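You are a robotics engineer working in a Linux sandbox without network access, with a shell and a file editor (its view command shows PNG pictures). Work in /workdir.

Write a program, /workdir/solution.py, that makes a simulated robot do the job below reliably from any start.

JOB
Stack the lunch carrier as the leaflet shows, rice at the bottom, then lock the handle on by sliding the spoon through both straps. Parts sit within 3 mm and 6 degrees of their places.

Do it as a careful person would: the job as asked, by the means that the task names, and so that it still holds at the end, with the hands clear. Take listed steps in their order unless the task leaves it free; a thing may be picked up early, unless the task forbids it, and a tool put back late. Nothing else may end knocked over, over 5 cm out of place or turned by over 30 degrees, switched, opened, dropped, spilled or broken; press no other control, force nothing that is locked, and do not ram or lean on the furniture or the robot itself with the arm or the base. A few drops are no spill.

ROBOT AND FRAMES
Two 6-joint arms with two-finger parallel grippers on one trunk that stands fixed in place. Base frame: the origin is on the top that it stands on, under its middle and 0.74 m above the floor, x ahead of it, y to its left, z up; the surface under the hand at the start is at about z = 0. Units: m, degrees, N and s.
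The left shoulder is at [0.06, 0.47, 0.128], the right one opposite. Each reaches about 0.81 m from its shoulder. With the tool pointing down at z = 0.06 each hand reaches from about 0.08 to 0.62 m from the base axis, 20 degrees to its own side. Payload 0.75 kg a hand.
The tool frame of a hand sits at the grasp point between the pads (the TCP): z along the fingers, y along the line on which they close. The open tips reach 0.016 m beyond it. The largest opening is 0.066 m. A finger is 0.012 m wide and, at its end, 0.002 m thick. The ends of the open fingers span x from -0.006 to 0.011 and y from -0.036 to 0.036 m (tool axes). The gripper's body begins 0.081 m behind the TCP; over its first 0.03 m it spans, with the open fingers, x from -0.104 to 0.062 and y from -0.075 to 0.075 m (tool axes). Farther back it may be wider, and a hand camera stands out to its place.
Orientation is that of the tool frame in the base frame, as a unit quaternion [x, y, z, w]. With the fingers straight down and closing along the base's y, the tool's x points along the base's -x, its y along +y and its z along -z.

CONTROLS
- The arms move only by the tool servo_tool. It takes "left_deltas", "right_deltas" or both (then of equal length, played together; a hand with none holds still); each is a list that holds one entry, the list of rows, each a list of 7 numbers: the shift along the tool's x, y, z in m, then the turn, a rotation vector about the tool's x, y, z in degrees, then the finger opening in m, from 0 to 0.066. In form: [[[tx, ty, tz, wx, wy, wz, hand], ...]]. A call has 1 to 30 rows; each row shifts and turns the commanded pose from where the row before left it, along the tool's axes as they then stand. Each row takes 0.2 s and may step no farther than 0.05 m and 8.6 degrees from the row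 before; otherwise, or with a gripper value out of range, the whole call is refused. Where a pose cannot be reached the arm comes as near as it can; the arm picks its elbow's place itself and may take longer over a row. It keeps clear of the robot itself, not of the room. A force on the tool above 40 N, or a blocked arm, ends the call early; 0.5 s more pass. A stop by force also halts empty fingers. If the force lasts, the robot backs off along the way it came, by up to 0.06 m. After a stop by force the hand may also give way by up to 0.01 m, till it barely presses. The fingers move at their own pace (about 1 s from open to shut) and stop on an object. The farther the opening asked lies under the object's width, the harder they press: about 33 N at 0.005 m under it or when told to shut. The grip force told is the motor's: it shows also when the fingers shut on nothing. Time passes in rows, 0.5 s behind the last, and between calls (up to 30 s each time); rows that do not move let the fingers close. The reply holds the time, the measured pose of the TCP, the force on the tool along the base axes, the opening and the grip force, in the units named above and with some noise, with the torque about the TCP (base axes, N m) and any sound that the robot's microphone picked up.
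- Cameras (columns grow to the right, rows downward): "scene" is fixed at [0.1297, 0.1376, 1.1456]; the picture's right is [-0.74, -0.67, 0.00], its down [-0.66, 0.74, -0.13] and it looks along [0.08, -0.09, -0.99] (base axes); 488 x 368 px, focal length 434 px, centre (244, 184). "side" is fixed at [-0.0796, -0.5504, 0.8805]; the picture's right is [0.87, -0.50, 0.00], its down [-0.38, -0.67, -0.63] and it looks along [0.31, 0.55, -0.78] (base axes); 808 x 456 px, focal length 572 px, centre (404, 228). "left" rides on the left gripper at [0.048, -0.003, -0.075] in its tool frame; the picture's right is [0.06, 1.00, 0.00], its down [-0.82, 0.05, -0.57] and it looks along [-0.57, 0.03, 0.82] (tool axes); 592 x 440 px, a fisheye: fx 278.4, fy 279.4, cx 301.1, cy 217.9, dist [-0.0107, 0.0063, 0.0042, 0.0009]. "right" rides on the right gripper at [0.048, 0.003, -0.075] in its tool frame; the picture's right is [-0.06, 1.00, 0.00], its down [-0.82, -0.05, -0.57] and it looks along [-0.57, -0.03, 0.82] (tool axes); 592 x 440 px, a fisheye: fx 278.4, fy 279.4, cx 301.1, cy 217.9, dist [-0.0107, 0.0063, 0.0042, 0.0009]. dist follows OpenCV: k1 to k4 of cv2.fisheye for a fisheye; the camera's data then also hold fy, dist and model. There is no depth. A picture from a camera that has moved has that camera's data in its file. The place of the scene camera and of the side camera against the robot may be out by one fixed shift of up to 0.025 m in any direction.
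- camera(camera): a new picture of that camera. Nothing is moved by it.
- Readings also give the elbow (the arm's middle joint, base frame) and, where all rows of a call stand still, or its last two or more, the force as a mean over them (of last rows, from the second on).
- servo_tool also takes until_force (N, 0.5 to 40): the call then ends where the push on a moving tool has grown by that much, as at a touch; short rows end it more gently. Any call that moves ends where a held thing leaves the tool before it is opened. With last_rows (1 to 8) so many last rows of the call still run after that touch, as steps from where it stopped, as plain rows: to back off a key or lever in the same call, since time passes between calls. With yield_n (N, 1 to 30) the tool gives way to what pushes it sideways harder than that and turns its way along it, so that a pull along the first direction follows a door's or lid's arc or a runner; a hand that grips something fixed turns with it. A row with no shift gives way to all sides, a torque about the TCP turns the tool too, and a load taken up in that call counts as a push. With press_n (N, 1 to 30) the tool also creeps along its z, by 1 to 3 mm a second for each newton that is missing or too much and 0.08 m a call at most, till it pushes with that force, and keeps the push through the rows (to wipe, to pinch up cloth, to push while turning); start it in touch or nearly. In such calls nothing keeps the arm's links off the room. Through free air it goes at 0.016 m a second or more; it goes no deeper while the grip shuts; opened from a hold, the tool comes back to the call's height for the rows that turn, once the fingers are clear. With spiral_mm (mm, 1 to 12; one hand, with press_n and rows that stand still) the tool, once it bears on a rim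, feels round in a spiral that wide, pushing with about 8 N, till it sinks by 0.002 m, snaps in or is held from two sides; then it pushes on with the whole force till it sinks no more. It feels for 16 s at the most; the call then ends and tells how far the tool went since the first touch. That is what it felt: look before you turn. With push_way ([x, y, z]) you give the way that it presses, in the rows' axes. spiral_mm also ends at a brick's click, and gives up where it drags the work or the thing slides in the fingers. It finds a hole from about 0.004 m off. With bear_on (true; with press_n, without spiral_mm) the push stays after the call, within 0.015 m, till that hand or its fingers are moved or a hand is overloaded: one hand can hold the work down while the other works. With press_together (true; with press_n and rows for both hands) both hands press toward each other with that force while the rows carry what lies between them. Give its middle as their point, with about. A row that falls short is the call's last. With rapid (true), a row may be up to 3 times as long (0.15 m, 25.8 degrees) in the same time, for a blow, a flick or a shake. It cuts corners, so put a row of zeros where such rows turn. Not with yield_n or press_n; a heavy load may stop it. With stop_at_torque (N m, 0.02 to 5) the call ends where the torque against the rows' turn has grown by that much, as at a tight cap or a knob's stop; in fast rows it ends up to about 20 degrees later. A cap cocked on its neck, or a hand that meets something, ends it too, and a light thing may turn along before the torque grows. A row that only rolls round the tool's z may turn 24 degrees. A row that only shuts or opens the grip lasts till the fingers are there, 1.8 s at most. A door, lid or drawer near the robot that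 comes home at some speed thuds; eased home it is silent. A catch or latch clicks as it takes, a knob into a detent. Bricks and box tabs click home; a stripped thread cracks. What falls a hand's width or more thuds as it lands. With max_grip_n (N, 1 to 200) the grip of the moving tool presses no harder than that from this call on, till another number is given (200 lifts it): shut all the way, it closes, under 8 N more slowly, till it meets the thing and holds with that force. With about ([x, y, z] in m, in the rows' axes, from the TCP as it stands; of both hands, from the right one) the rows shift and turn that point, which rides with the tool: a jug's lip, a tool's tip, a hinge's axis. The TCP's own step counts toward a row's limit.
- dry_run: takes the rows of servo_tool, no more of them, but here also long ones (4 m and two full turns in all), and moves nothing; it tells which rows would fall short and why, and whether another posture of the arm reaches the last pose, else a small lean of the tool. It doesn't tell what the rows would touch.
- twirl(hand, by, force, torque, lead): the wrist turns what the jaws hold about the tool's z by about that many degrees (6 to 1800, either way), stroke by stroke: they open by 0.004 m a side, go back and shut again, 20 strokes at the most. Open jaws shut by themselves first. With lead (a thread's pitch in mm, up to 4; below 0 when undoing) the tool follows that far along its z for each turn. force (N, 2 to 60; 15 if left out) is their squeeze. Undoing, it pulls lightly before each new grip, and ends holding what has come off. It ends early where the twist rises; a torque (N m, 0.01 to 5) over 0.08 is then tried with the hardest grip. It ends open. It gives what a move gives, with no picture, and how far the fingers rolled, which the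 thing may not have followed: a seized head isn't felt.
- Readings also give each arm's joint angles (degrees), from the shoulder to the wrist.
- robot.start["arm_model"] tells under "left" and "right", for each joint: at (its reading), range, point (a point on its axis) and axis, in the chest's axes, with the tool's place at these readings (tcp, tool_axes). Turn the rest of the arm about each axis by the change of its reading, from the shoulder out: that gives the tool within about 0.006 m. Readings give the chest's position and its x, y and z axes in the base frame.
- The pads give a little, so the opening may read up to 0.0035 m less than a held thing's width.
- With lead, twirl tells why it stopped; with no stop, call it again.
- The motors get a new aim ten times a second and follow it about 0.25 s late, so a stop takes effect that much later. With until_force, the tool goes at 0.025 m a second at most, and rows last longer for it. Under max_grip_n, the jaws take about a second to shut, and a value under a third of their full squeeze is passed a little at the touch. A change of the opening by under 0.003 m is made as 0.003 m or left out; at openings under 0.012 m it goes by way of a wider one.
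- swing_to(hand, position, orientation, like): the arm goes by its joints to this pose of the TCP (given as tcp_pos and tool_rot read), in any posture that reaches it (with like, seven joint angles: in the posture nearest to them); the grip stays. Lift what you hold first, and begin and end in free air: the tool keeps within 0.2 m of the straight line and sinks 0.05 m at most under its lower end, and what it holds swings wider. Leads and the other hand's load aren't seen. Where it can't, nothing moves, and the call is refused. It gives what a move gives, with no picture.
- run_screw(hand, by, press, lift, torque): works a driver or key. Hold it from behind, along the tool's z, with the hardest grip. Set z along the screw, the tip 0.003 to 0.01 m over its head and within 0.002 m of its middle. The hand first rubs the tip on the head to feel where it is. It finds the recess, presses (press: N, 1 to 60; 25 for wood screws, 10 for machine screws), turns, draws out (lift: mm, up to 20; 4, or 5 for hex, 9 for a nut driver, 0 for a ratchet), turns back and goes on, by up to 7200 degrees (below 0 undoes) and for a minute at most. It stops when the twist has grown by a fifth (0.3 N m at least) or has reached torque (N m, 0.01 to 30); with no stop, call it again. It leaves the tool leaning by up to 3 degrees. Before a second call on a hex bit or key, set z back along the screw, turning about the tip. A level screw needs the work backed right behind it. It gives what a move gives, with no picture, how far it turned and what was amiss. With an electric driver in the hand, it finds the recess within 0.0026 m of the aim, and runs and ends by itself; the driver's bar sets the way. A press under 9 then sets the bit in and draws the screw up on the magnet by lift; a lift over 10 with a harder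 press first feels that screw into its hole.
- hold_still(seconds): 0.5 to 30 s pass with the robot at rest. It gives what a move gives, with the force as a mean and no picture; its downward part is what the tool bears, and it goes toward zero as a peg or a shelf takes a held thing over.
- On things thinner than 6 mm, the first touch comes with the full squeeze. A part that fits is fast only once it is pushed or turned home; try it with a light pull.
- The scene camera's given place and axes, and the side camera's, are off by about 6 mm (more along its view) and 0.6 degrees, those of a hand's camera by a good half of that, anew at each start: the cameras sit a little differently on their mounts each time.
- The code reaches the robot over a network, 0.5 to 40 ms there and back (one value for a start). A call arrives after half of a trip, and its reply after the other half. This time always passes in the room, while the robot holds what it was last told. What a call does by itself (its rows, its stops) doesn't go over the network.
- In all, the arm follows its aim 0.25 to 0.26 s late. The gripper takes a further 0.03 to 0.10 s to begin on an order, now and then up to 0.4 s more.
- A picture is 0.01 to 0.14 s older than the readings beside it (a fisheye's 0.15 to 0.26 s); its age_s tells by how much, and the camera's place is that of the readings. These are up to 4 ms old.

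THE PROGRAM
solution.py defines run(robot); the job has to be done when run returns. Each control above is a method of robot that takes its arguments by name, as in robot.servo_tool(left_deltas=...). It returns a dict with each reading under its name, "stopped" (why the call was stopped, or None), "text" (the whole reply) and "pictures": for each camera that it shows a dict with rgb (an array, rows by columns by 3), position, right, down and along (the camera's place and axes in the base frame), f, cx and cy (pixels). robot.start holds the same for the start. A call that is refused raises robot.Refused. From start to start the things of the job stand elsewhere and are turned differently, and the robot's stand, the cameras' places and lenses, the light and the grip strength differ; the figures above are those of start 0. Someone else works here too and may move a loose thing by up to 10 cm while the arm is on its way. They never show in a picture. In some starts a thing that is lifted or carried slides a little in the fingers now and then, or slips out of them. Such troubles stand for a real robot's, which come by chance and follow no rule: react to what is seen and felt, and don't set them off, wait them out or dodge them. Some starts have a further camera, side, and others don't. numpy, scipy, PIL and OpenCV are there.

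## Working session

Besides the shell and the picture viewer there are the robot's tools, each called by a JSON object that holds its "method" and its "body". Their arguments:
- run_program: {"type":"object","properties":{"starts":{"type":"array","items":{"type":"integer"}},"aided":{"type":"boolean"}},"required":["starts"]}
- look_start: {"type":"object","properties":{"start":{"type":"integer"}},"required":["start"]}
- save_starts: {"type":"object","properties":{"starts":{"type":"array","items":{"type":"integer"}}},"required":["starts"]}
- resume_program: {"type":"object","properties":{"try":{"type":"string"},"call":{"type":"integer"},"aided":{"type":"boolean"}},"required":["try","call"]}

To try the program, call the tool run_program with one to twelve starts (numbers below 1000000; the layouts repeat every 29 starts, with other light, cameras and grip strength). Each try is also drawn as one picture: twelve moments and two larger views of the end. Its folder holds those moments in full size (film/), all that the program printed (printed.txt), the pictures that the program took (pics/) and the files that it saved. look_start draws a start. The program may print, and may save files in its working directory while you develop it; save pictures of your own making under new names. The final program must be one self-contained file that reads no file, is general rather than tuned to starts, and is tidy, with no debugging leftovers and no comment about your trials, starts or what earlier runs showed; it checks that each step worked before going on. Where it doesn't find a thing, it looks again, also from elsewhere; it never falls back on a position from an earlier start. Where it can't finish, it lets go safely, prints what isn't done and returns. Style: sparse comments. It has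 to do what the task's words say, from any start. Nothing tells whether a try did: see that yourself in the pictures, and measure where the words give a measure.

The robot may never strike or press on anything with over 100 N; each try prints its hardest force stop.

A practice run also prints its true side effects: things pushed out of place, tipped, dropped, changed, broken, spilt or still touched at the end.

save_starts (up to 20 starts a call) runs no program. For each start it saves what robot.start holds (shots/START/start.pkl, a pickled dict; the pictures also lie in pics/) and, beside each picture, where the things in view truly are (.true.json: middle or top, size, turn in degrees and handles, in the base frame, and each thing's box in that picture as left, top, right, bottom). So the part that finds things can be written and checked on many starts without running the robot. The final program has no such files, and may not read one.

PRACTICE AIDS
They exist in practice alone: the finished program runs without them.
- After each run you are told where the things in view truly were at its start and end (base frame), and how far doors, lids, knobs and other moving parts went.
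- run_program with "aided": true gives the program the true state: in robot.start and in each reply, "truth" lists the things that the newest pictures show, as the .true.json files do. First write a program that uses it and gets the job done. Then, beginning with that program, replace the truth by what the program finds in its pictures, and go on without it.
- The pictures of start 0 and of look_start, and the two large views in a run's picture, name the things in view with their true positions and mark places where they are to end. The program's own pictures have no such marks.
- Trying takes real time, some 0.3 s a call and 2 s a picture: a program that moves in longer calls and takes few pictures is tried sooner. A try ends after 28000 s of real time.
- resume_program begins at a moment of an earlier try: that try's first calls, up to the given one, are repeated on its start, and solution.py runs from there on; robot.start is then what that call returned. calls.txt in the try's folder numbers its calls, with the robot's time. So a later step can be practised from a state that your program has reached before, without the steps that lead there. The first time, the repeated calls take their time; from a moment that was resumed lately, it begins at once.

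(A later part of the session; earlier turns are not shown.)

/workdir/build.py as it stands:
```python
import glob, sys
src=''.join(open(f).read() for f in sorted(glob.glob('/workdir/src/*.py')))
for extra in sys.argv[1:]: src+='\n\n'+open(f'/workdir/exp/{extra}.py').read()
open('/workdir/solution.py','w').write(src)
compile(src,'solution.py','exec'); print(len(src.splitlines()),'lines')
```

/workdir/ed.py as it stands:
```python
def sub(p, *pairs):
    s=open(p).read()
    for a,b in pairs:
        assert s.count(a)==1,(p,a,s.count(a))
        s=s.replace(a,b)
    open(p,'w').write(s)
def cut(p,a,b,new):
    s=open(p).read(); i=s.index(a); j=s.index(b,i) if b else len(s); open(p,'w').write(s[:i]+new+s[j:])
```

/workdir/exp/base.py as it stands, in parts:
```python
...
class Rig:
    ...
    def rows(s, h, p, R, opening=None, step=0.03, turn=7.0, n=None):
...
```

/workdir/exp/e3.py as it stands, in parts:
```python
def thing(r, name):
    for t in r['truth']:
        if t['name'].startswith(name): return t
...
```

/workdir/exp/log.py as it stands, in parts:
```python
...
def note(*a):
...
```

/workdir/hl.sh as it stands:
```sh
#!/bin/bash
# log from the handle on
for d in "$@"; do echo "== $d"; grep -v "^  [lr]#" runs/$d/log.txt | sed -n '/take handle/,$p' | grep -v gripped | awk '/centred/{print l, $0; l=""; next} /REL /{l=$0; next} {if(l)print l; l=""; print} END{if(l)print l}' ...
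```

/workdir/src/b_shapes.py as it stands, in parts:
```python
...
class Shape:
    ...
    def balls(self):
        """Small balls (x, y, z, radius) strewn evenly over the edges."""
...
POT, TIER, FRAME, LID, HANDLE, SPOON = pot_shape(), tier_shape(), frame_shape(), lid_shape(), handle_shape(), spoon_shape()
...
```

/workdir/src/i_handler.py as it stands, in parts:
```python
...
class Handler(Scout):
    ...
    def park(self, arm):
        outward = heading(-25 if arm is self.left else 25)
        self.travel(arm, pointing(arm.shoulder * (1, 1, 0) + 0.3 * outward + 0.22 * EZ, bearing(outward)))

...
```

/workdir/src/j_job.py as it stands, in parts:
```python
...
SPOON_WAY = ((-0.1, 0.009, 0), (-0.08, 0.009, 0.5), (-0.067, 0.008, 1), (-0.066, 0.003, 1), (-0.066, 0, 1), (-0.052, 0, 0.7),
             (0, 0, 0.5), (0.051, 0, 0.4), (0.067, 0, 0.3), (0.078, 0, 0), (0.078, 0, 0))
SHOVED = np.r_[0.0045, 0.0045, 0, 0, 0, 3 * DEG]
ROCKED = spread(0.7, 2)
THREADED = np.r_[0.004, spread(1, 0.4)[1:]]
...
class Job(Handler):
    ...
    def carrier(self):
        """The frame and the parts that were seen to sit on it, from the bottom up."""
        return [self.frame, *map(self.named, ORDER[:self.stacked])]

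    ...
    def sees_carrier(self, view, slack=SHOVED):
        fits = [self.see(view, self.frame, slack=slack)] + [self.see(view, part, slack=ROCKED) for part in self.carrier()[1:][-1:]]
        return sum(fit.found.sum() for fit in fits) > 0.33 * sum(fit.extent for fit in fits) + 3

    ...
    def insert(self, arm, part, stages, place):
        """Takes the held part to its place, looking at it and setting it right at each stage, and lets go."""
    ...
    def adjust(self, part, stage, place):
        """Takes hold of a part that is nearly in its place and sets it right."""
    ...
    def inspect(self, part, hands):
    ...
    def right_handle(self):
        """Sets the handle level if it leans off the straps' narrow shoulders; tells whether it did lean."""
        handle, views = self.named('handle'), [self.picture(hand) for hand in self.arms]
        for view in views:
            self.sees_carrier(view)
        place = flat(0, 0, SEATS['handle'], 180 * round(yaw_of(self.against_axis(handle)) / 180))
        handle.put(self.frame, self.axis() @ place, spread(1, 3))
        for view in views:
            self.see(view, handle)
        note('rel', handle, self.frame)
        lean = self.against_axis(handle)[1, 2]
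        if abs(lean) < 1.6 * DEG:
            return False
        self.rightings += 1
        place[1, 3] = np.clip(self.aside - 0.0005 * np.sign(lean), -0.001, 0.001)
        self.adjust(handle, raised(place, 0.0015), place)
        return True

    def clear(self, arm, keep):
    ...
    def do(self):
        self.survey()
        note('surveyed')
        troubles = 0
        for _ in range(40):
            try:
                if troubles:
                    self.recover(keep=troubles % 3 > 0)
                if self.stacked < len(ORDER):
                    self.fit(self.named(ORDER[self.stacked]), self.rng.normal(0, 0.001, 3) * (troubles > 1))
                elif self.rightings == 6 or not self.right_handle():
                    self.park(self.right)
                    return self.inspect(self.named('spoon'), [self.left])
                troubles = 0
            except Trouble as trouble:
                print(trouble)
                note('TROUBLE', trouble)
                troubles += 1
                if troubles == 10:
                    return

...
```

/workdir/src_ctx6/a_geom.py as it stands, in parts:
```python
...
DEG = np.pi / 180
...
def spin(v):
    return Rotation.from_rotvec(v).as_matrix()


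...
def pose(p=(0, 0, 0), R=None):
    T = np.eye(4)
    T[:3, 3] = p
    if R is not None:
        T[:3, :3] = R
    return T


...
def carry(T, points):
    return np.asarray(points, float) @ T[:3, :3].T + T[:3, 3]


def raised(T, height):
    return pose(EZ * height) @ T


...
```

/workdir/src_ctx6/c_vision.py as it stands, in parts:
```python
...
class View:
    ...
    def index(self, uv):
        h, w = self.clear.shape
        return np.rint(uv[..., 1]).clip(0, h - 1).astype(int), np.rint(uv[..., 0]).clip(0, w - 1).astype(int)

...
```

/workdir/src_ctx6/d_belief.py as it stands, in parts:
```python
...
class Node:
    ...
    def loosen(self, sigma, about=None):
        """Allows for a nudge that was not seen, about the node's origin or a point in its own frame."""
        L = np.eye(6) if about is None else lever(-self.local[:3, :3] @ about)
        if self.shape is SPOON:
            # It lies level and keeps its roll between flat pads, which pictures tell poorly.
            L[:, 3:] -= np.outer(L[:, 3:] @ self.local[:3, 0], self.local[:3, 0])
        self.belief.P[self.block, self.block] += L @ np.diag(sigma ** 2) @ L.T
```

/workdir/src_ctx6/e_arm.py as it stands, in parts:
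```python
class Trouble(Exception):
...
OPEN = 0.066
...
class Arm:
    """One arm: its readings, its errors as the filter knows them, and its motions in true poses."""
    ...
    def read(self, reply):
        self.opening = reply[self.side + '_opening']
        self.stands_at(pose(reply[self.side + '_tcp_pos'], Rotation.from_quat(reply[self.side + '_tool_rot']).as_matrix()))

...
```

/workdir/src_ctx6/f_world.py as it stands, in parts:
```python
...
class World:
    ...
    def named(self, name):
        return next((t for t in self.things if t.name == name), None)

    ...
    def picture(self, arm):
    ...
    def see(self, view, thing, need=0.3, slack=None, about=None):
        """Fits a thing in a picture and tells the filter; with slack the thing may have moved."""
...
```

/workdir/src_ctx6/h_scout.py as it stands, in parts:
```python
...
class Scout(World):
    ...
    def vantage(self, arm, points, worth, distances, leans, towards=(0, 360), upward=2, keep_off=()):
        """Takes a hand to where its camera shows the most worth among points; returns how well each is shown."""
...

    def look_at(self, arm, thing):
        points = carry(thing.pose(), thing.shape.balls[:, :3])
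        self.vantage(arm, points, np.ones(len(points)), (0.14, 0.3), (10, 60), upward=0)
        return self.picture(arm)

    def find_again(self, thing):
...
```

{"method": "run_program", "body": {"starts": [0,27,28,26,19,24], "aided": true}}

```text
start 0: the program ran to its end; ended at 734 s after 421 calls; force stops 0; side effects: none; picture: runs/019_start0/film.png
truly, at the start (base frame, m): carrier frame middle [0.329, 0.071, 0.124], turned 164.0 degrees; rice tier middle [0.426, 0.239, 0.031], turned 81.0 degrees; sambar tier middle [0.259, -0.103, 0.031], turned -88.0 degrees; kootu tier middle [0.222, 0.424, 0.031], turned -69.0 degrees; beans tier middle [0.23, 0.256, 0.031], turned -76.0 degrees; beetroot tier middle [0.488, 0.444, 0.03], turned -153.0 degrees; carrier lid middle [0.235, -0.318, 0.02], turned 113.0 degrees; carrier handle middle [0.372, -0.109, 0.037], turned -88.0 degrees; locking spoon middle [0.444, -0.214, 0.019], turned -88.0 degrees; lunch carrier leaflet middle [0.641, 0.128, 0.133], turned -91.0 degrees; draining board middle [0.347, 0.343, 0.004], turned -90.0 degrees; draining board middle [0.334, -0.18, 0.01], turned -88.0 degrees
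truly, at the end (base frame, m): carrier frame middle [0.276, 0.033, 0.124], turned -114.0 degrees; rice tier middle [0.276, 0.032, 0.027], turned 66.0 degrees; sambar tier middle [0.277, 0.032, 0.067], turned -114.0 degrees; kootu tier middle [0.277, 0.033, 0.107], turned 66.0 degrees; beans tier middle [0.277, 0.032, 0.147], turned 66.0 degrees; beetroot tier middle [0.277, 0.033, 0.187], turned 66.0 degrees; carrier lid middle [0.276, 0.034, 0.216], turned 29.0 degrees; carrier handle middle [0.276, 0.034, 0.258], turned -114.0 degrees; locking spoon middle [0.266, 0.013, 0.231], turned -113.0 degrees; draining board middle [0.347, 0.343, 0.004], turned -90.0 degrees; draining board middle [0.334, -0.18, 0.01], turned -88.0 degrees; lunch carrier leaflet middle [0.641, 0.128, 0.133], turned -91.0 degrees
the carrier is stacked and locked

start 27: the program ran to its end; ended at 904 s after 548 calls; force stops 0; side effects: none; picture: runs/019_start27/film.png
truly, at the start (base frame, m): carrier frame middle [0.336, 0.068, 0.124], turned 81.0 degrees; rice tier middle [0.427, 0.27, 0.031], turned 97.0 degrees; sambar tier middle [0.238, -0.117, 0.031], turned -167.0 degrees; kootu tier middle [0.244, 0.467, 0.031], turned 96.0 degrees; beans tier middle [0.25, 0.296, 0.031], turned -97.0 degrees; beetroot tier middle [0.464, 0.485, 0.031], turned -154.0 degrees; carrier lid middle [0.346, -0.269, 0.02], turned 80.0 degrees; carrier handle middle [0.385, -0.115, 0.037], turned -90.0 degrees; locking spoon middle [0.453, -0.223, 0.019], turned -90.0 degrees; draining board middle [0.345, -0.185, 0.01], turned -90.0 degrees; lunch carrier leaflet middle [0.624, 0.09, 0.133], turned -86.0 degrees; draining board middle [0.332, 0.367, 0.004], turned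 -97.0 degrees
truly, at the end (base frame, m): carrier frame middle [0.28, 0.044, 0.124], turned 67.0 degrees; rice tier middle [0.28, 0.043, 0.027], turned -113.0 degrees; sambar tier middle [0.28, 0.042, 0.067], turned -113.0 degrees; kootu tier middle [0.281, 0.042, 0.107], turned -113.0 degrees; beans tier middle [0.281, 0.042, 0.147], turned 67.0 degrees; beetroot tier middle [0.28, 0.043, 0.187], turned 67.0 degrees; carrier lid middle [0.281, 0.042, 0.216], turned 146.0 degrees; carrier handle middle [0.28, 0.043, 0.258], turned -113.0 degrees; locking spoon middle [0.272, 0.025, 0.231], turned -113.0 degrees; draining board middle [0.332, 0.367, 0.004], turned -97.0 degrees; draining board middle [0.345, -0.185, 0.01], turned -90.0 degrees; lunch carrier leaflet middle [0.624, 0.09, 0.133], turned -86.0 degrees
the carrier is stacked and locked

start 28: the program ran to its end; ended at 912 s after 551 calls; force stops 0; side effects: none; picture: runs/019_start28/film.png
truly, at the start (base frame, m): carrier frame middle [0.334, 0.098, 0.124], turned -174.0 degrees; rice tier middle [0.421, 0.271, 0.031], turned 93.0 degrees; sambar tier middle [0.254, -0.106, 0.031], turned 163.0 degrees; kootu tier middle [0.259, 0.492, 0.031], turned -84.0 degrees; beans tier middle [0.212, 0.276, 0.029], turned 4.0 degrees; beetroot tier middle [0.438, 0.484, 0.031], turned 40.0 degrees; carrier lid middle [0.264, -0.315, 0.02], turned -146.0 degrees; carrier handle middle [0.385, -0.115, 0.037], turned -90.0 degrees; locking spoon middle [0.453, -0.223, 0.019], turned -90.0 degrees; draining board middle [0.345, -0.185, 0.01], turned -90.0 degrees; lunch carrier leaflet middle [0.638, -0.007, 0.133], turned -92.0 degrees; draining board middle [0.349, 0.358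, 0.004], turned -82.0 degrees
truly, at the end (base frame, m): carrier frame middle [0.285, 0.042, 0.124], turned -112.0 degrees; rice tier middle [0.285, 0.042, 0.027], turned 68.0 degrees; sambar tier middle [0.285, 0.041, 0.067], turned 68.0 degrees; kootu tier middle [0.286, 0.041, 0.107], turned 68.0 degrees; beans tier middle [0.286, 0.042, 0.147], turned -113.0 degrees; beetroot tier middle [0.286, 0.043, 0.187], turned -112.0 degrees; carrier lid middle [0.286, 0.043, 0.216], turned 11.0 degrees; carrier handle middle [0.285, 0.041, 0.258], turned -112.0 degrees; locking spoon middle [0.277, 0.022, 0.231], turned -112.0 degrees; draining board middle [0.349, 0.358, 0.004], turned -82.0 degrees; draining board middle [0.345, -0.185, 0.01], turned -90.0 degrees
the carrier is not where it was
the carrier is stacked and locked

start 26: the program ran to its end; ended at 725 s after 445 calls; force stops 0; side effects: none; picture: runs/019_start26/film.png
truly, at the start (base frame, m): carrier frame middle [0.299, 0.091, 0.124], turned 128.0 degrees; rice tier middle [0.398, 0.295, 0.031], turned -102.0 degrees; sambar tier middle [0.235, -0.093, 0.031], turned -38.0 degrees; kootu tier middle [0.261, 0.478, 0.031], turned -3.0 degrees; beans tier middle [0.257, 0.325, 0.031], turned -102.0 degrees; beetroot tier middle [0.48, 0.423, 0.031], turned 169.0 degrees; carrier lid middle [0.235, -0.289, 0.02], turned -75.0 degrees; carrier handle middle [0.394, -0.109, 0.037], turned -94.0 degrees; locking spoon middle [0.455, -0.221, 0.019], turned -94.0 degrees; draining board middle [0.35, -0.176, 0.01], turned -94.0 degrees; lunch carrier leaflet middle [0.631, 0.003, 0.133], turned -91.0 degrees; draining board middle [0.344, 0.388, 0.004], turned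 -102.0 degrees
truly, at the end (base frame, m): carrier frame middle [0.281, 0.049, 0.124], turned 67.0 degrees; rice tier middle [0.281, 0.049, 0.027], turned 67.0 degrees; sambar tier middle [0.281, 0.049, 0.067], turned 67.0 degrees; kootu tier middle [0.282, 0.048, 0.107], turned 67.0 degrees; beans tier middle [0.281, 0.047, 0.147], turned -113.0 degrees; beetroot tier middle [0.281, 0.048, 0.187], turned -113.0 degrees; carrier lid middle [0.28, 0.048, 0.216], turned -126.0 degrees; carrier handle middle [0.28, 0.049, 0.258], turned -113.0 degrees; locking spoon middle [0.273, 0.03, 0.231], turned -113.0 degrees; draining board middle [0.344, 0.388, 0.004], turned -102.0 degrees; draining board middle [0.35, -0.176, 0.01], turned -94.0 degrees
the carrier is stacked and locked

start 19: the program ran to its end; ended at 698 s after 405 calls; force stops 0; side effects: none; picture: runs/019_start19/film.png
truly, at the start (base frame, m): carrier frame middle [0.247, 0.076, 0.124], turned 98.0 degrees; rice tier middle [0.407, 0.255, 0.031], turned -90.0 degrees; sambar tier middle [0.206, -0.079, 0.03], turned 179.0 degrees; kootu tier middle [0.26, 0.444, 0.031], turned -44.0 degrees; beans tier middle [0.236, 0.246, 0.031], turned 58.0 degrees; beetroot tier middle [0.476, 0.482, 0.03], turned 37.0 degrees; carrier lid middle [0.26, -0.314, 0.02], turned 93.0 degrees; carrier handle middle [0.385, -0.115, 0.037], turned -90.0 degrees; locking spoon middle [0.453, -0.223, 0.019], turned -90.0 degrees; draining board middle [0.345, -0.185, 0.01], turned -90.0 degrees; lunch carrier leaflet middle [0.614, 0.119, 0.133], turned -94.0 degrees; draining board middle [0.335, 0.335, 0.004], turned -90.0 degrees
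truly, at the end (base frame, m): carrier frame middle [0.28, 0.037, 0.124], turned 66.0 degrees; rice tier middle [0.28, 0.036, 0.027], turned 66.0 degrees; sambar tier middle [0.281, 0.036, 0.067], turned -113.0 degrees; kootu tier middle [0.281, 0.035, 0.107], turned 66.0 degrees; beans tier middle [0.28, 0.036, 0.147], turned 66.0 degrees; beetroot tier middle [0.279, 0.035, 0.187], turned 66.0 degrees; carrier lid middle [0.28, 0.035, 0.216], turned -33.0 degrees; carrier handle middle [0.28, 0.037, 0.258], turned -114.0 degrees; locking spoon middle [0.271, 0.018, 0.231], turned -114.0 degrees; draining board middle [0.335, 0.335, 0.004], turned -90.0 degrees; draining board middle [0.345, -0.185, 0.01], turned -90.0 degrees; lunch carrier leaflet middle [0.614, 0.119, 0.133], turned -94.0 degrees; draining board middle [0.35, -0.38, -0.176], turned -90.0 degrees
the sambar is not where it was
the carrier is stacked and locked

start 24: the program ran to its end; ended at 684 s after 413 calls; force stops 0; side effects: none; picture: runs/019_start24/film.png
truly, at the start (base frame, m): carrier frame middle [0.308, 0.084, 0.124], turned 45.0 degrees; rice tier middle [0.403, 0.264, 0.031], turned -92.0 degrees; sambar tier middle [0.263, -0.104, 0.031], turned -89.0 degrees; kootu tier middle [0.237, 0.516, 0.029], turned -58.0 degrees; beans tier middle [0.173, 0.266, 0.028], turned -31.0 degrees; beetroot tier middle [0.422, 0.505, 0.03], turned 43.0 degrees; carrier lid middle [0.308, -0.302, 0.02], turned 100.0 degrees; carrier handle middle [0.376, -0.112, 0.037], turned -89.0 degrees; locking spoon middle [0.446, -0.218, 0.019], turned -89.0 degrees; draining board middle [0.337, -0.183, 0.01], turned -89.0 degrees; draining board middle [0.334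, 0.346, 0.004], turned -92.0 degrees; lunch carrier leaflet middle [0.62, 0.071, 0.133], turned -85.0 degrees
truly, at the end (base frame, m): carrier frame middle [0.285, 0.037, 0.124], turned 66.0 degrees; rice tier middle [0.285, 0.037, 0.027], turned -114.0 degrees; sambar tier middle [0.286, 0.036, 0.067], turned -113.0 degrees; kootu tier middle [0.286, 0.037, 0.107], turned 66.0 degrees; beans tier middle [0.286, 0.037, 0.147], turned 67.0 degrees; beetroot tier middle [0.285, 0.037, 0.187], turned -114.0 degrees; carrier lid middle [0.285, 0.037, 0.216], turned 167.0 degrees; carrier handle middle [0.285, 0.036, 0.258], turned -114.0 degrees; locking spoon middle [0.276, 0.017, 0.231], turned -113.0 degrees; draining board middle [0.334, 0.346, 0.004], turned -92.0 degrees; draining board middle [0.337, -0.183, 0.01], turned -89.0 degrees; lunch carrier leaflet middle [0.62, 0.071, 0.133], turned -85.0 degrees
the carrier is stacked and locked
```

```bash
cd /workdir && ./hl.sh 019_start0 019_start27 019_start28 019_start26 019_start19 019_start24 | sed 's/\[ */[/g; s/  */ /g'
```

```text
== 019_start0
[280 538s] take handle right
[307 580s] handle est [-0.5,-0.1,279.8] y0.0 t0.3 true [-1.3,0.5,280.0] y0 t0 C 0 [0. 0. 252.] [0.3 0.1 -1.4]
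[316 588s] handle est [-0.0,0.1,257.8] y-0.2 t0.2 true [-0.4,0.9,258.0] y0 t0 C 1 [0. 0. 229.7] [-0.1 -0.1 -1.1]
[320 593s] handle est [-0.7,1.8,257.0] y0.0 t2.5 true [-0.8,1.8,257.0] y0 t3
[321 598s] take spoon right
[379 673s] spoon est [22.6,-0.2,231.8] y-0.0 t0.3 true [21.9,-0.1,231.0] y0 t1 C 0 [-22.8 0. 232.3] [0.2 0.2 -0.4]
[385 678s] handle est [-0.9,2.0,257.3] y0.1 t3.2 true [-0.8,1.8,257.0] y0 t3
[386 684s] take handle right
[413 720s] handle est [-0.3,-0.6,258.2] y0.3 t0.3 true [-0.9,-0.4,258.0] y0 t0 C 8 [0. 0.4 229.7] [0.1 0.1 -0.7]
[419 728s] spoon est [23.7,-0.6,230.9] y0.2 t0.1 true [22.3,-1.0,231.0] y1 t0
[421 734s] end real 876 cpu 138
== 019_start27
[336 618s] take handle right
[362 659s] handle est [0.3,-0.4,281.2] y-0.1 t0.0 true [1.2,-2.8,282.0] y0 t1 C 0 [0. 0. 252.] [0.3 -0.4 0.2]
[389 686s] handle est [-1.0,0.2,257.4] y-0.1 t0.1 true [-0.5,-1.3,258.0] y0 t1 C 15 [0. 0. 229.7] [-1. 0.2 -1.3]
[393 690s] handle est [-0.9,-0.6,257.0] y-0.1 t2.1 true [-1.1,-2.6,257.0] y0 t3
[394 694s] take spoon right
[451 769s] spoon est [-22.8,-0.3,232.6] y0.0 t0.2 true [-22.1,-1.8,232.0] y0 t0 C 2 [-22.8 0. 232.3] [0. -0.3 0.7]
[457 772s] handle est [-0.9,-0.7,257.2] y0.2 t2.6 true [-1.1,-2.6,257.0] y0 t3
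[458 778s] take handle right
[485 811s] handle est [-0.4,0.7,258.5] y-0.1 t0.2 true [-0.5,-1.3,259.0] y0 t0 C 3 [0. 0.7 229.7] [-0.5 -0.1 -0.1]
[489 814s] handle est [-0.3,-0.6,256.9] y-0.0 t2.3 true [-0.1,-2.2,257.0] y0 t3
[490 818s] take handle right
[519 852s] handle est [-0.3,1.0,258.7] y0.1 t0.2 true [-0.5,-1.3,259.0] y0 t2 C 8 [0. 1. 229.7] [-0.3 0.1 0.1]
[523 855s] handle est [-0.4,-0.6,257.9] y0.3 t3.3 true [-0.1,-2.2,258.0] y0 t4
[524 861s] take handle right
[539 885s] handle est [-0.4,0.9,257.9] y-0.1 t0.1 true [-0.9,-0.4,258.0] y0 t1 C 0 [0. 1. 229.7] [-0.5 -0.1 -0.8]
[545 894s] spoon est [-21.6,0.4,232.0] y0.8 t0.5 true [-20.6,-0.1,231.0] y0 t0
[548 904s] end real 1068 cpu 155
== 019_start28
[330 603s] take handle right
[353 636s] handle est [-0.2,0.3,281.6] y-0.0 t0.1 true [-0.6,-1.3,282.0] y0 t0 C 0 [0. 0. 252.] [-0.2 0.3 0.3]
[375 659s] handle est [0.2,-0.0,259.3] y-0.0 t0.3 true [0.4,-0.9,260.0] y0 t0 C 13 [0. 0. 229.7] [0.1 -0.1 0.3]
[379 662s] handle est [0.5,-1.5,257.1] y-0.1 t2.4 true [-0.2,-2.2,257.0] y0 t3
[380 666s] take spoon right
[430 732s] spoon est [-22.3,0.6,232.2] y-0.1 t0.1 true [-21.5,-0.1,232.0] y0 t0 C 1 [-22.8 0. 232.3] [0.5 0.6 -0. ]
[436 736s] handle est [0.5,-1.9,257.6] y0.0 t3.2 true [-0.2,-2.2,257.0] y0 t3
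[437 742s] take handle right
[451 763s] handle est [-0.2,0.1,259.2] y-0.2 t0.1 true [-0.6,-1.3,259.0] y0 t0
[454 765s] TROUBLE the carrier is not where it was
[462 774s] handle est [-0.0,2.9,257.3] y0.2 t3.4 true [0.2,2.2,257.0] y0 t3
[463 778s] take handle right
[481 807s] handle est [0.5,-0.5,259.8] y0.1 t0.6 true [0.4,-0.9,260.0] y0 t1 C 0 [0. -0.6 229.7] [0.8 0.1 0.8]
[485 811s] handle est [0.9,-1.8,257.1] y0.2 t3.3 true [0.7,-1.9,257.0] y0 t3
[486 817s] take handle right
[504 846s] handle est [0.6,0.1,258.2] y-0.3 t0.2 true [0.4,-0.9,258.0] y0 t0 C 1 [0. -0. 229.7] [0.6 -0. -0.8]
[508 849s] handle est [0.5,-1.5,257.5] y-0.1 t3.0 true [-0.2,-2.2,257.0] y0 t3
[509 855s] take handle right
[542 894s] handle est [-0.7,0.2,258.8] y0.3 t0.2 true [-0.9,-0.4,259.0] y0 t0 C 7 [0. 0.5 229.7] [-0.7 -0.2 -0.1]
[548 902s] spoon est [-22.9,0.2,232.2] y0.1 t0.2 true [-21.5,-0.1,231.0] y0 t0
[551 912s] end real 1081 cpu 154
== 019_start26
[323 570s] take handle right
[347 604s] handle est [0.2,-0.8,281.1] y-0.1 t0.2 true [0.4,-0.9,281.0] y0 t0 C 0 [0. 0. 252.] [0.2 -0.9 -0.2]
[353 609s] handle est [-0.3,-0.0,259.6] y-0.0 t0.0 true [-0.0,0.0,260.0] y0 t0 C 1 [0. 0. 229.7] [-0.3 -0.1 0.6]
[357 613s] handle est [-1.0,0.1,258.1] y0.0 t0.2 true [-0.4,0.9,258.0] y0 t0
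[358 617s] take spoon right
[435 709s] spoon est [-22.6,-0.3,233.6] y-0.2 t0.3 true [-20.6,-0.1,232.0] y0 t1 C 3 [-22.8 0. 232.3] [0.2 -0.2 1.3]
[443 719s] spoon est [-21.4,-0.6,231.6] y0.2 t0.2 true [-20.6,-0.1,231.0] y0 t0
[445 725s] end real 842 cpu 133
== 019_start19
[297 551s] take handle right
[325 594s] handle est [-0.1,-1.1,282.2] y0.0 t0.1 true [-0.1,-2.2,282.0] y0 t0 C 0 [0. 0. 252.] [-0.1 -1.2 0.7]
[331 600s] handle est [0.2,-0.0,258.3] y0.1 t0.1 true [0.0,0.0,258.0] y0 t0 C 1 [0. 0. 229.7] [0.2 -0. -0.9]
[335 604s] handle est [0.2,-0.2,258.0] y-0.0 t0.3 true [0.0,0.0,258.0] y0 t0
[336 609s] take spoon right
[395 682s] spoon est [-22.2,0.6,232.9] y-0.0 t0.1 true [-21.0,0.5,232.0] y0 t0 C 0 [-22.8 0. 232.3] [0.6 0.6 0.5]
[403 691s] spoon est [-21.7,0.5,231.4] y0.2 t0.2 true [-21.0,0.5,231.0] y0 t0
[405 698s] end real 798 cpu 137
== 019_start24
[296 532s] take handle right
[322 573s] handle est [0.1,-0.2,282.1] y0.1 t0.2 true [0.4,-0.9,283.0] y0 t0 C 0 [0. 0. 252.] [0.2 -0.2 0.8]
[332 584s] handle est [0.3,-0.3,259.3] y-0.2 t0.2 true [1.3,-0.5,259.0] y0 t0 C 5 [0. 0. 229.7] [0.3 -0.2 0.3]
[336 587s] handle est [-0.9,-0.2,257.7] y-0.3 t0.3 true [-0.9,-0.4,258.0] y0 t0
[337 591s] take spoon right
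[403 669s] spoon est [-23.1,-0.0,232.5] y0.0 t0.1 true [-21.9,0.1,231.0] y1 t1 C 0 [-22.8 0. 232.3] [-0.3 -0. 0.3]
[411 679s] spoon est [-22.9,-0.1,231.5] y0.4 t0.2 true [-21.9,0.1,231.0] y1 t0
[413 684s] end real 803 cpu 133
```

View /workdir/runs/019_start28/film.png

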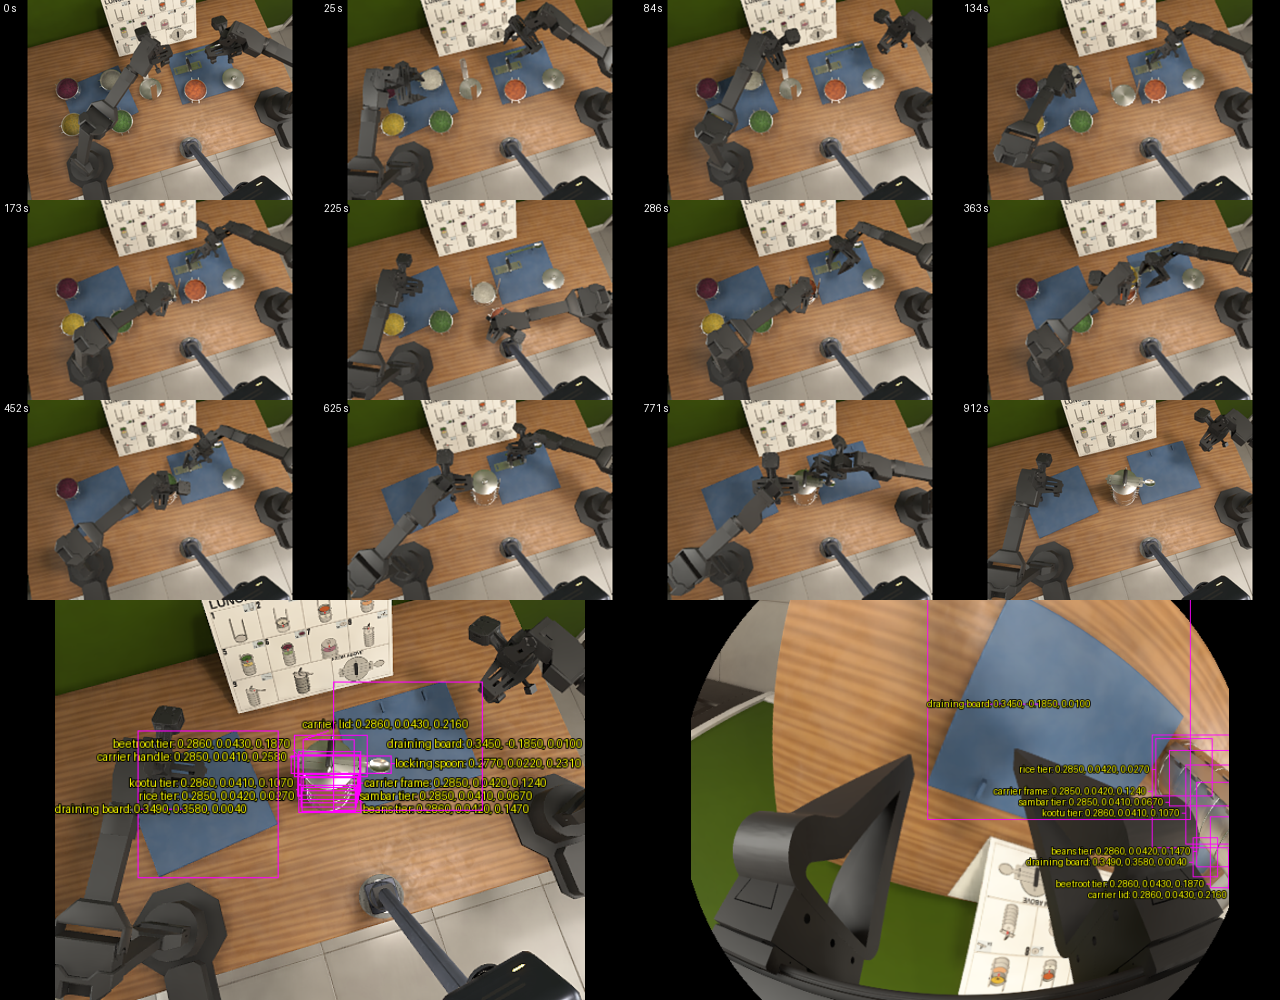

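```bash
cd /workdir && grep -n -B22 "TROUBLE" runs/019_start28/log.txt | cut -c1-110; python - <<'EOF'
import glob,re,numpy as np
# distribution of shares per (camera, thing) after the survey
R={}
for f in glob.glob('runs/019_*/log.txt'):
    L=open(f).read(); L=L[L.index('surveyed'):]
    for m in re.finditer(r'  ([lr])#\d+ (\w+) s([\d.]+) e(\d+)',L):
        if int(m[4])>=25: R.setdefault((m[2],m[1]),[]).append(float(m[3]))
for k,v in sorted(R.items()): print(k,len(v),np.percentile(v,[0,2,10,50]).round(2))
EOF
```

```text
613-  l#436 spoon s0.34 e218 u0 d0.2/0.2
614-  r#436 frame s0.46 e126 u0 d0.2/0.1
615-  r#436 spoon s0.54 e145 u1 d0.4/0.1
616-  l#436 handle s0.58 e204 u2 d1.1/3.3
617-  r#436 handle s0.57 e174 u1 d0.4/0.1
618-[436 736s] REL handle est [0.5,-1.9,257.6] y0.0 t3.2 true [-0.2,-2.2,257.0] y0 t3 frame t0 err[-2.0,-2.0]
619-[437 742s] take handle right q [65. 13. 74.  5. 50. 87.]
620-  r#440 handle s0.53 e209 u1 d0.9/0.3
621-  r#443 handle s0.53 e260 u0 d0.1/0.2
622-[446 757s] gripped 0.0118
623-  l#448 frame s0.41 e129 u0 d1.2/0.2
624-  l#448 spoon s0.35 e220 u1 d0.5/0.3
625-  r#451 handle s0.44 e255 u0 d0.8/0.3
626-  l#451 frame s0.44 e126 u0 d0.0/0.1
627-  l#451 spoon s0.31 e222 u5 d1.0/0.2
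628-  l#451 handle s0.44 e207 u1 d0.5/0.5
629-  r#451 frame s0.56 e156 u1 d0.5/0.2
630-  r#451 spoon s0.51 e216 u2 d0.7/0.3
631-[451 763s] REL handle est [-0.2,0.1,259.2] y-0.2 t0.1 true [-0.6,-1.3,259.0] y0 t0 frame t0 err[-2.0,-2.0]
632-  r#454 handle s0.49 e236 u0 d0.2/0.1
633-  l#454 frame s0.38 e128 u0 d0.2/0.1
634-  l#454 spoon s0.31 e225 u7 d0.9/0.4
635:[454 765s] TROUBLE the carrier is not where it was
('beans', 'l') 97 [0.36 0.42 0.49 0.59]
('beans', 'r') 83 [0.44 0.46 0.49 0.54]
('beetroot', 'l') 95 [0.33 0.35 0.38 0.62]
('beetroot', 'r') 56 [0.2  0.2  0.26 0.56]
('frame', 'l') 475 [0.37 0.39 0.45 0.51]
('frame', 'r') 430 [0.21 0.33 0.42 0.53]
('handle', 'l') 182 [0.44 0.46 0.5  0.57]
('handle', 'r') 205 [0.37 0.41 0.45 0.53]
('kootu', 'l') 98 [0.31 0.42 0.49 0.63]
('kootu', 'r') 86 [0.39 0.42 0.47 0.54]
('lid', 'l') 80 [0.44 0.48 0.53 0.62]
('lid', 'r') 92 [0.49 0.54 0.58 0.69]
('rice', 'l') 108 [0.37 0.41 0.51 0.64]
('rice', 'r') 95 [0.4  0.42 0.46 0.56]
('sambar', 'l') 105 [0.36 0.41 0.51 0.63]
('sambar', 'r') 110 [0.4  0.42 0.45 0.52]
('spoon', 'l') 143 [0.18 0.28 0.33 0.41]
('spoon', 'r') 145 [0.37 0.4  0.45 0.63]
```

```bash
cd /workdir && cat > shares.py <<'EOF'
import glob,re,sys,numpy as np
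R={}
for f in [g for a in sys.argv[1:] for g in glob.glob(f'runs/{a}*/log.txt')]:
    L=open(f).read(); L=L[L.index('surveyed'):]
    for m in re.finditer(r'  ([lr])#(\d+) frame s([\d.]+) e(\d+)[^\n]*\n  \1#\2 (\w+) s([\d.]+) e(\d+)',L):
        s1,e1,s2,e2=float(m[3]),int(m[4]),float(m[6]),int(m[7])
        R.setdefault((m[5],m[1]),[]).append(((s1*e1+s2*e2-3)/max(1,e1+e2),f[5:-8],m[2]))
for k,v in sorted(R.items()): print(k,len(v),np.percentile([x[0] for x in v],[0,2,10,50]).round(2),min(v)[1:])
EOF
python shares.py 019 018 017
```

```text
('beans', 'l') 121 [0.37 0.43 0.47 0.52] ('017_start15', '312')
('beans', 'r') 139 [0.45 0.46 0.48 0.54] ('017_start13', '309')
('beetroot', 'l') 117 [0.4  0.43 0.44 0.47] ('019_start0', '275')
('beetroot', 'r') 99 [-0.09  0.09  0.18  0.44] ('019_start27', '318')
('handle', 'l') 410 [0.4  0.42 0.45 0.5 ] ('017_start18', '415')
('handle', 'r') 338 [0.31 0.34 0.37 0.45] ('017_start19', '408')
('kootu', 'l') 124 [0.4  0.43 0.46 0.53] ('018_start23', '240')
('kootu', 'r') 141 [0.48 0.48 0.51 0.53] ('017_start20', '181')
('lid', 'l') 160 [0.28 0.33 0.37 0.49] ('017_start20', '292')
('lid', 'r') 126 [0.23 0.23 0.26 0.43] ('018_start21', '367')
('rice', 'l') 140 [0.4  0.42 0.47 0.53] ('019_start19', '127')
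('rice', 'r') 272 [0.47 0.49 0.52 0.57] ('019_start0', '130')
('sambar', 'l') 126 [0.43 0.44 0.48 0.53] ('018_start21', '183')
('sambar', 'r') 143 [0.46 0.47 0.52 0.56] ('019_start0', '161')
('spoon', 'l') 99 [0.33 0.35 0.37 0.41] ('019_start28', '454')
('spoon', 'r') 75 [0.39 0.42 0.46 0.5 ] ('019_start24', '409')
```

```bash
cd /workdir && cat > /tmp/e2.py <<'EOF'
import sys; sys.path.insert(0,'/workdir')
from ed import *
sub('src/j_job.py',
("(0.078, 0, 0), (0.078, 0, 0))","(0.0774, 0, 0), (0.0774, 0, 0))"),
("""        fits = [self.see(view, self.frame, slack=slack)] + [self.see(view, part, slack=ROCKED) for part in self.carrier()[1:][-1:]]
""","""        top = [part for part in self.carrier()[1:] if part.shape is not SPOON][-1:]
        fits = [self.see(view, self.frame, slack=slack)] + [self.see(view, part, slack=ROCKED) for part in top]
"""),
("""        self.adjust(handle, raised(place, 0.0015), place)
""","""        self.adjust(handle, raised(place, 0.0015), place)
        self.named('spoon').loosen(THREADED / 2)
"""),
("""                    self.park(self.right)
                    return self.inspect(self.named('spoon'), [self.left])
""","""                    self.face(self.right, self.named('spoon'))
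                    return self.inspect(self.named('spoon'), self.arms[::-1])
"""))
sub('src/h_scout.py',
("""    def look_at(self, arm, thing):
        points = carry(thing.pose(), thing.shape.balls[:, :3])
        self.vantage(arm, points, np.ones(len(points)), (0.14, 0.3), (10, 60), upward=0)
        return self.picture(arm)
""","""    def face(self, arm, thing):
        points = carry(thing.pose(), thing.shape.balls[:, :3])
        self.vantage(arm, points, np.ones(len(points)), (0.14, 0.3), (10, 60), upward=0)

    def look_at(self, arm, thing):
        self.face(arm, thing)
        return self.picture(arm)
"""))
EOF
python /tmp/e2.py
cat > exp/fault.py <<'EOF'
# dev only: the test itself opens the fingers once per listed part, to exercise the recovery code
FR = np.random.default_rng()
FAULTS = {'lid': FR.uniform(.015, .05), 'handle': FR.uniform(.015, .05), 'spoon': FR.uniform(.015, .05), 'frame': 0.008}
_servo = Arm.servo
def servo(s, rows):
    t = s.held
    if t and t.name in FAULTS and len(rows) > 2:
        T, z0 = s.reading, s.__dict__.setdefault('z0', {}).setdefault(t.name, s.reading[2, 3])
        for i, r in enumerate(rows):
            T = T @ pose(r[:3], spin(np.array(r[3:6]) * DEG))
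            if T[2, 3] - z0 > FAULTS[t.name]:
                _servo(s, rows[:i + 1]); _servo(s, [[0.0] * 6 + [min(OPEN, s.opening + .02)]] * 3); _servo(s, [[0.0] * 7] * 3)
                note('FAULT', t.name, round(FAULTS.pop(t.name), 3)); s.command = s.reading
                JOB[0].robot.robot.hold_still(seconds=0.5)
                raise Trouble('test drop')
    return _servo(s, rows)
Arm.servo = servo
EOF
grep -h "left the tool" runs/0*/log.txt | grep STOP | head
```

```text
[275 459s] STOP stopped in row 7 (left hand): the held thing left the tool; the commanded pose is now the measured one
[109 216s] STOP stopped in row 7 (right hand): the held thing left the tool; the commanded pose is now the measured one
[125 258s] STOP stopped in row 6 (left hand): the held thing left the tool; the commanded pose is now the measured one
[110 246s] STOP stopped in row 7 (right hand): the held thing left the tool; the commanded pose is now the measured one
[207 394s] STOP stopped in row 8 (left hand): the held thing left the tool; the commanded pose is now the measured one
[159 282s] STOP stopped in row 6 (left hand): the held thing left the tool; the commanded pose is now the measured one
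[101 207s] STOP stopped in row 7 (right hand): the held thing left the tool; the commanded pose is now the measured one
[189 352s] STOP stopped in row 13 (left hand): the held thing left the tool; the commanded pose is now the measured one
[291 541s] STOP stopped in row 16 (left hand): the held thing left the tool; the commanded pose is now the measured one
[238 464s] STOP stopped in row 13 (left hand): the held thing left the tool; the commanded pose is now the measured one
```

```bash
cd /workdir && export OMP_NUM_THREADS=1 OPENBLAS_NUM_THREADS=1 && python build.py rec log fault && python kin.py 3 | cut -c1-100
```

```text
1815 lines
3 ok 8s rows467s pics131 [0.28 0.04] fram:l rice:l samb:l koot:l bean:l beet:l lid:r hand:r centred 
```

{"method": "run_program", "body": {"starts": [101,102,103,104,105,106], "aided": true}}

```text
start 101: the program ran to its end; ended at 968 s after 581 calls; force stops 0; side effects: none; picture: runs/020_start101/film.png
truly, at the start (base frame, m): carrier frame middle [0.272, 0.084, 0.124], turned 111.0 degrees; rice tier middle [0.417, 0.265, 0.031], turned -90.0 degrees; sambar tier middle [0.283, -0.088, 0.031], turned -94.0 degrees; kootu tier middle [0.239, 0.505, 0.03], turned 24.0 degrees; beans tier middle [0.196, 0.263, 0.029], turned 89.0 degrees; beetroot tier middle [0.463, 0.434, 0.031], turned 65.0 degrees; carrier lid middle [0.24, -0.251, 0.02], turned 56.0 degrees; carrier handle middle [0.394, -0.106, 0.037], turned -94.0 degrees; locking spoon middle [0.455, -0.218, 0.019], turned -94.0 degrees; lunch carrier leaflet middle [0.625, 0.097, 0.133], turned -86.0 degrees; draining board middle [0.345, 0.345, 0.004], turned -90.0 degrees; draining board middle [0.349, -0.173, 0.01], turned -94.0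 degrees
truly, at the end (base frame, m): carrier frame middle [0.283, 0.049, 0.124], turned 67.0 degrees; rice tier middle [0.284, 0.048, 0.027], turned -113.0 degrees; sambar tier middle [0.284, 0.048, 0.067], turned -113.0 degrees; kootu tier middle [0.284, 0.047, 0.107], turned 67.0 degrees; beans tier middle [0.282, 0.048, 0.147], turned -113.0 degrees; beetroot tier middle [0.283, 0.049, 0.187], turned 67.0 degrees; carrier lid middle [0.281, 0.049, 0.216], turned -57.0 degrees; carrier handle middle [0.282, 0.048, 0.258], turned -113.0 degrees; locking spoon middle [0.274, 0.027, 0.231], turned -113.0 degrees; draining board middle [0.345, 0.345, 0.004], turned -90.0 degrees; draining board middle [0.349, -0.173, 0.01], turned -94.0 degrees; lunch carrier leaflet middle [0.625, 0.097, 0.133], turned -86.0 degrees
test drop
the rice is not where it was
test drop
test drop
test drop
the carrier is stacked and locked

start 102: the program ran to its end; ended at 1109 s after 665 calls; force stops 0; side effects: none; picture: runs/020_start102/film.png
truly, at the start (base frame, m): carrier frame middle [0.251, 0.074, 0.124], turned 24.0 degrees; rice tier middle [0.412, 0.242, 0.031], turned -105.0 degrees; sambar tier middle [0.225, -0.142, 0.031], turned -178.0 degrees; kootu tier middle [0.309, 0.511, 0.03], turned -6.0 degrees; beans tier middle [0.26, 0.272, 0.031], turned -92.0 degrees; beetroot tier middle [0.48, 0.469, 0.03], turned -87.0 degrees; carrier lid middle [0.358, -0.344, 0.02], turned 8.0 degrees; carrier handle middle [0.369, -0.119, 0.037], turned -82.0 degrees; locking spoon middle [0.452, -0.216, 0.019], turned -82.0 degrees; draining board middle [0.34, -0.194, 0.01], turned -82.0 degrees; lunch carrier leaflet middle [0.639, 0.102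, 0.133], turned -91.0 degrees; draining board middle [0.334, 0.35, 0.004], turned -92.0 degrees
truly, at the end (base frame, m): carrier frame middle [0.289, 0.041, 0.124], turned 67.0 degrees; rice tier middle [0.29, 0.04, 0.027], turned -113.0 degrees; sambar tier middle [0.29, 0.039, 0.067], turned 66.0 degrees; kootu tier middle [0.29, 0.039, 0.107], turned 67.0 degrees; beans tier middle [0.289, 0.04, 0.147], turned -114.0 degrees; beetroot tier middle [0.288, 0.039, 0.187], turned -114.0 degrees; carrier lid middle [0.289, 0.04, 0.216], turned 153.0 degrees; carrier handle middle [0.29, 0.04, 0.258], turned -114.0 degrees; locking spoon middle [0.28, 0.019, 0.231], turned -114.0 degrees; draining board middle [0.334, 0.35, 0.004], turned -92.0 degrees; draining board middle [0.34, -0.194, 0.01], turned -82.0 degrees; lunch carrier leaflet middle [0.639, 0.102, 0.133], turned -91.0 degrees
test drop
the sambar is not where it was
test drop
test drop
test drop
the spoon does not sit in its place
the carrier is stacked and locked

start 103: the program ran to its end; ended at 1420 s after 828 calls; force stops 0; side effects: none; picture: runs/020_start103/film.png
truly, at the start (base frame, m): carrier frame middle [0.21, 0.133, 0.124], turned 9.0 degrees; rice tier middle [0.367, 0.101, 0.023], turned 91.0 degrees; sambar tier middle [0.149, -0.055, 0.029], turned -176.0 degrees; kootu tier middle [0.248, 0.538, 0.031], turned -146.0 degrees; beans tier middle [0.247, 0.314, 0.031], turned 49.0 degrees; beetroot tier middle [0.44, 0.546, 0.03], turned -40.0 degrees; carrier lid middle [0.241, -0.284, 0.02], turned -164.0 degrees; carrier handle middle [0.335, -0.065, 0.037], turned -90.0 degrees; locking spoon middle [0.403, -0.173, 0.019], turned -90.0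 degrees; draining board middle [0.295, -0.135, 0.01], turned -90.0 degrees; lunch carrier leaflet middle [0.58, 0.13, 0.133], turned -90.0 degrees; draining board middle [0.315, 0.419, 0.004], turned -84.0 degrees
truly, at the end (base frame, m): carrier frame middle [0.239, 0.089, 0.124], turned 73.0 degrees; rice tier middle [0.239, 0.089, 0.027], turned -107.0 degrees; sambar tier middle [0.238, 0.089, 0.067], turned -107.0 degrees; kootu tier middle [0.239, 0.089, 0.107], turned -107.0 degrees; beans tier middle [0.24, 0.089, 0.147], turned -107.0 degrees; beetroot tier middle [0.239, 0.089, 0.187], turned 73.0 degrees; carrier lid middle [0.239, 0.089, 0.216], turned 15.0 degrees; carrier handle middle [0.24, 0.09, 0.258], turned -107.0 degrees; locking spoon middle [0.233, 0.068, 0.231], turned -107.0 degrees; draining board middle [0.315, 0.419, 0.004], turned -84.0 degrees; draining board middle [0.295, -0.135, 0.01], turned -90.0 degrees; lunch carrier leaflet middle [0.58, 0.13, 0.133], turned -90.0 degrees
test drop
the rice is not where it was
the rice is caught on its way in
test drop
test drop
test drop
the right arm stopped in row 8 (right hand): the held thing left the tool; the commanded pose is now the measured one
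the spoon is caught on its way in
the carrier is stacked and locked

start 104: the program ran to its end; ended at 941 s after 555 calls; force stops 0; side effects: none; picture: runs/020_start104/film.png
truly, at the start (base frame, m): carrier frame middle [0.352, 0.08, 0.124], turned -11.0 degrees; rice tier middle [0.417, 0.265, 0.031], turned -90.0 degrees; sambar tier middle [0.254, -0.085, 0.031], turned -107.0 degrees; kootu tier middle [0.253, 0.402, 0.031], turned 1.0 degrees; beans tier middle [0.201, 0.218, 0.029], turned -83.0 degrees; beetroot tier middle [0.45, 0.51, 0.029], turned 107.0 degrees; carrier lid middle [0.347, -0.273, 0.02], turned 115.0 degrees; carrier handle middle [0.385, -0.115, 0.037], turned -90.0 degrees; locking spoon middle [0.453, -0.223, 0.019], turned -90.0 degrees; draining board middle [0.345, -0.185, 0.01], turned -90.0 degrees; lunch carrier leaflet middle [0.621, 0.14, 0.133], turned -86.0 degrees; draining board middle [0.345, 0.345, 0.004], turned -90.0 degrees
truly, at the end (base frame, m): carrier frame middle [0.274, 0.047, 0.124], turned 67.0 degrees; rice tier middle [0.275, 0.047, 0.027], turned 67.0 degrees; sambar tier middle [0.275, 0.046, 0.067], turned -113.0 degrees; kootu tier middle [0.275, 0.046, 0.107], turned -113.0 degrees; beans tier middle [0.275, 0.047, 0.147], turned -113.0 degrees; beetroot tier middle [0.274, 0.047, 0.187], turned 67.0 degrees; carrier lid middle [0.276, 0.047, 0.216], turned -165.0 degrees; carrier handle middle [0.274, 0.048, 0.258], turned -113.0 degrees; locking spoon middle [0.266, 0.026, 0.231], turned -113.0 degrees; draining board middle [0.345, 0.345, 0.004], turned -90.0 degrees; draining board middle [0.345, -0.185, 0.01], turned -90.0 degrees; lunch carrier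 leaflet middle [0.621, 0.14, 0.133], turned -86.0 degrees
test drop
test drop
test drop
test drop
the carrier is stacked and locked

start 105: the program ran to its end; ended at 1030 s after 594 calls; force stops 0; side effects: none; picture: runs/020_start105/film.png
truly, at the start (base frame, m): carrier frame middle [0.333, 0.097, 0.124], turned -72.0 degrees; rice tier middle [0.412, 0.276, 0.031], turned -87.0 degrees; sambar tier middle [0.222, -0.1, 0.031], turned -6.0 degrees; kootu tier middle [0.285, 0.452, 0.031], turned -125.0 degrees; beans tier middle [0.23, 0.269, 0.031], turned 120.0 degrees; beetroot tier middle [0.476, 0.499, 0.029], turned 154.0 degrees; carrier lid middle [0.265, -0.338, 0.02], turned -16.0 degrees; carrier handle middle [0.361, -0.072, 0.037], turned 98.0 degrees; locking spoon middle [0.449, -0.228, 0.019], turned -88.0 degrees; draining board middle [0.34, -0.194, 0.01], turned -88.0 degrees; draining board middle [0.336, 0.352, 0.004], turned -87.0 degrees; lunch carrier leaflet middle [0.615, 0.158, 0.133], turned -84.0 degrees
truly, at the end (base frame, m): carrier frame middle [0.271, 0.041, 0.124], turned -113.0 degrees; rice tier middle [0.271, 0.04, 0.027], turned 67.0 degrees; sambar tier middle [0.272, 0.04, 0.067], turned 67.0 degrees; kootu tier middle [0.271, 0.04, 0.107], turned -113.0 degrees; beans tier middle [0.271, 0.041, 0.147], turned -113.0 degrees; beetroot tier middle [0.27, 0.041, 0.187], turned -113.0 degrees; carrier lid middle [0.269, 0.041, 0.216], turned 36.0 degrees; carrier handle middle [0.27, 0.041, 0.258], turned 67.0 degrees; locking spoon middle [0.262, 0.021, 0.231], turned -113.0 degrees; draining board middle [0.336, 0.352, 0.004], turned -87.0 degrees; draining board middle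 [0.34, -0.194, 0.01], turned -88.0 degrees; lunch carrier leaflet middle [0.615, 0.158, 0.133], turned -84.0 degrees
test drop
the left arm stopped in row 10 (left hand): the held thing left the tool; the commanded pose is now the measured one
the beans is not where it was
test drop
test drop
test drop
the carrier is stacked and locked

start 106: the program ran to its end; ended at 1006 s after 607 calls; force stops 0; side effects: none; picture: runs/020_start106/film.png
truly, at the start (base frame, m): carrier frame middle [0.247, 0.076, 0.124], turned 98.0 degrees; rice tier middle [0.407, 0.255, 0.031], turned -90.0 degrees; sambar tier middle [0.206, -0.079, 0.03], turned 179.0 degrees; kootu tier middle [0.26, 0.444, 0.031], turned -44.0 degrees; beans tier middle [0.236, 0.246, 0.031], turned 58.0 degrees; beetroot tier middle [0.476, 0.482, 0.03], turned 37.0 degrees; carrier lid middle [0.26, -0.314, 0.02], turned 93.0 degrees; carrier handle middle [0.385, -0.115, 0.037], turned -90.0 degrees; locking spoon middle [0.453, -0.223, 0.019], turned -90.0 degrees; draining board middle [0.345, -0.185, 0.01], turned -90.0 degrees; lunch carrier leaflet middle [0.614, 0.119, 0.133], turned -94.0 degrees; draining board middle [0.335, 0.335, 0.004], turned -90.0 degrees
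truly, at the end (base frame, m): carrier frame middle [0.283, 0.045, 0.124], turned 66.0 degrees; rice tier middle [0.284, 0.044, 0.027], turned 66.0 degrees; sambar tier middle [0.283, 0.044, 0.067], turned -114.0 degrees; kootu tier middle [0.283, 0.043, 0.107], turned 66.0 degrees; beans tier middle [0.282, 0.044, 0.147], turned 66.0 degrees; beetroot tier middle [0.282, 0.044, 0.187], turned 66.0 degrees; carrier lid middle [0.283, 0.045, 0.216], turned 9.0 degrees; carrier handle middle [0.282, 0.044, 0.258], turned -113.0 degrees; locking spoon middle [0.272, 0.023, 0.231], turned -114.0 degrees; draining board middle [0.335, 0.335, 0.004], turned -90.0 degrees; draining board middle [0.345, -0.185, 0.01], turned -90.0 degrees; lunch carrier leaflet middle [0.614, 0.119, 0.133], turned -94.0 degrees
test drop
the left arm stopped in row 8 (left hand): the held thing left the tool; the commanded pose is now the measured one
test drop
test drop
test drop
the carrier is stacked and locked
```

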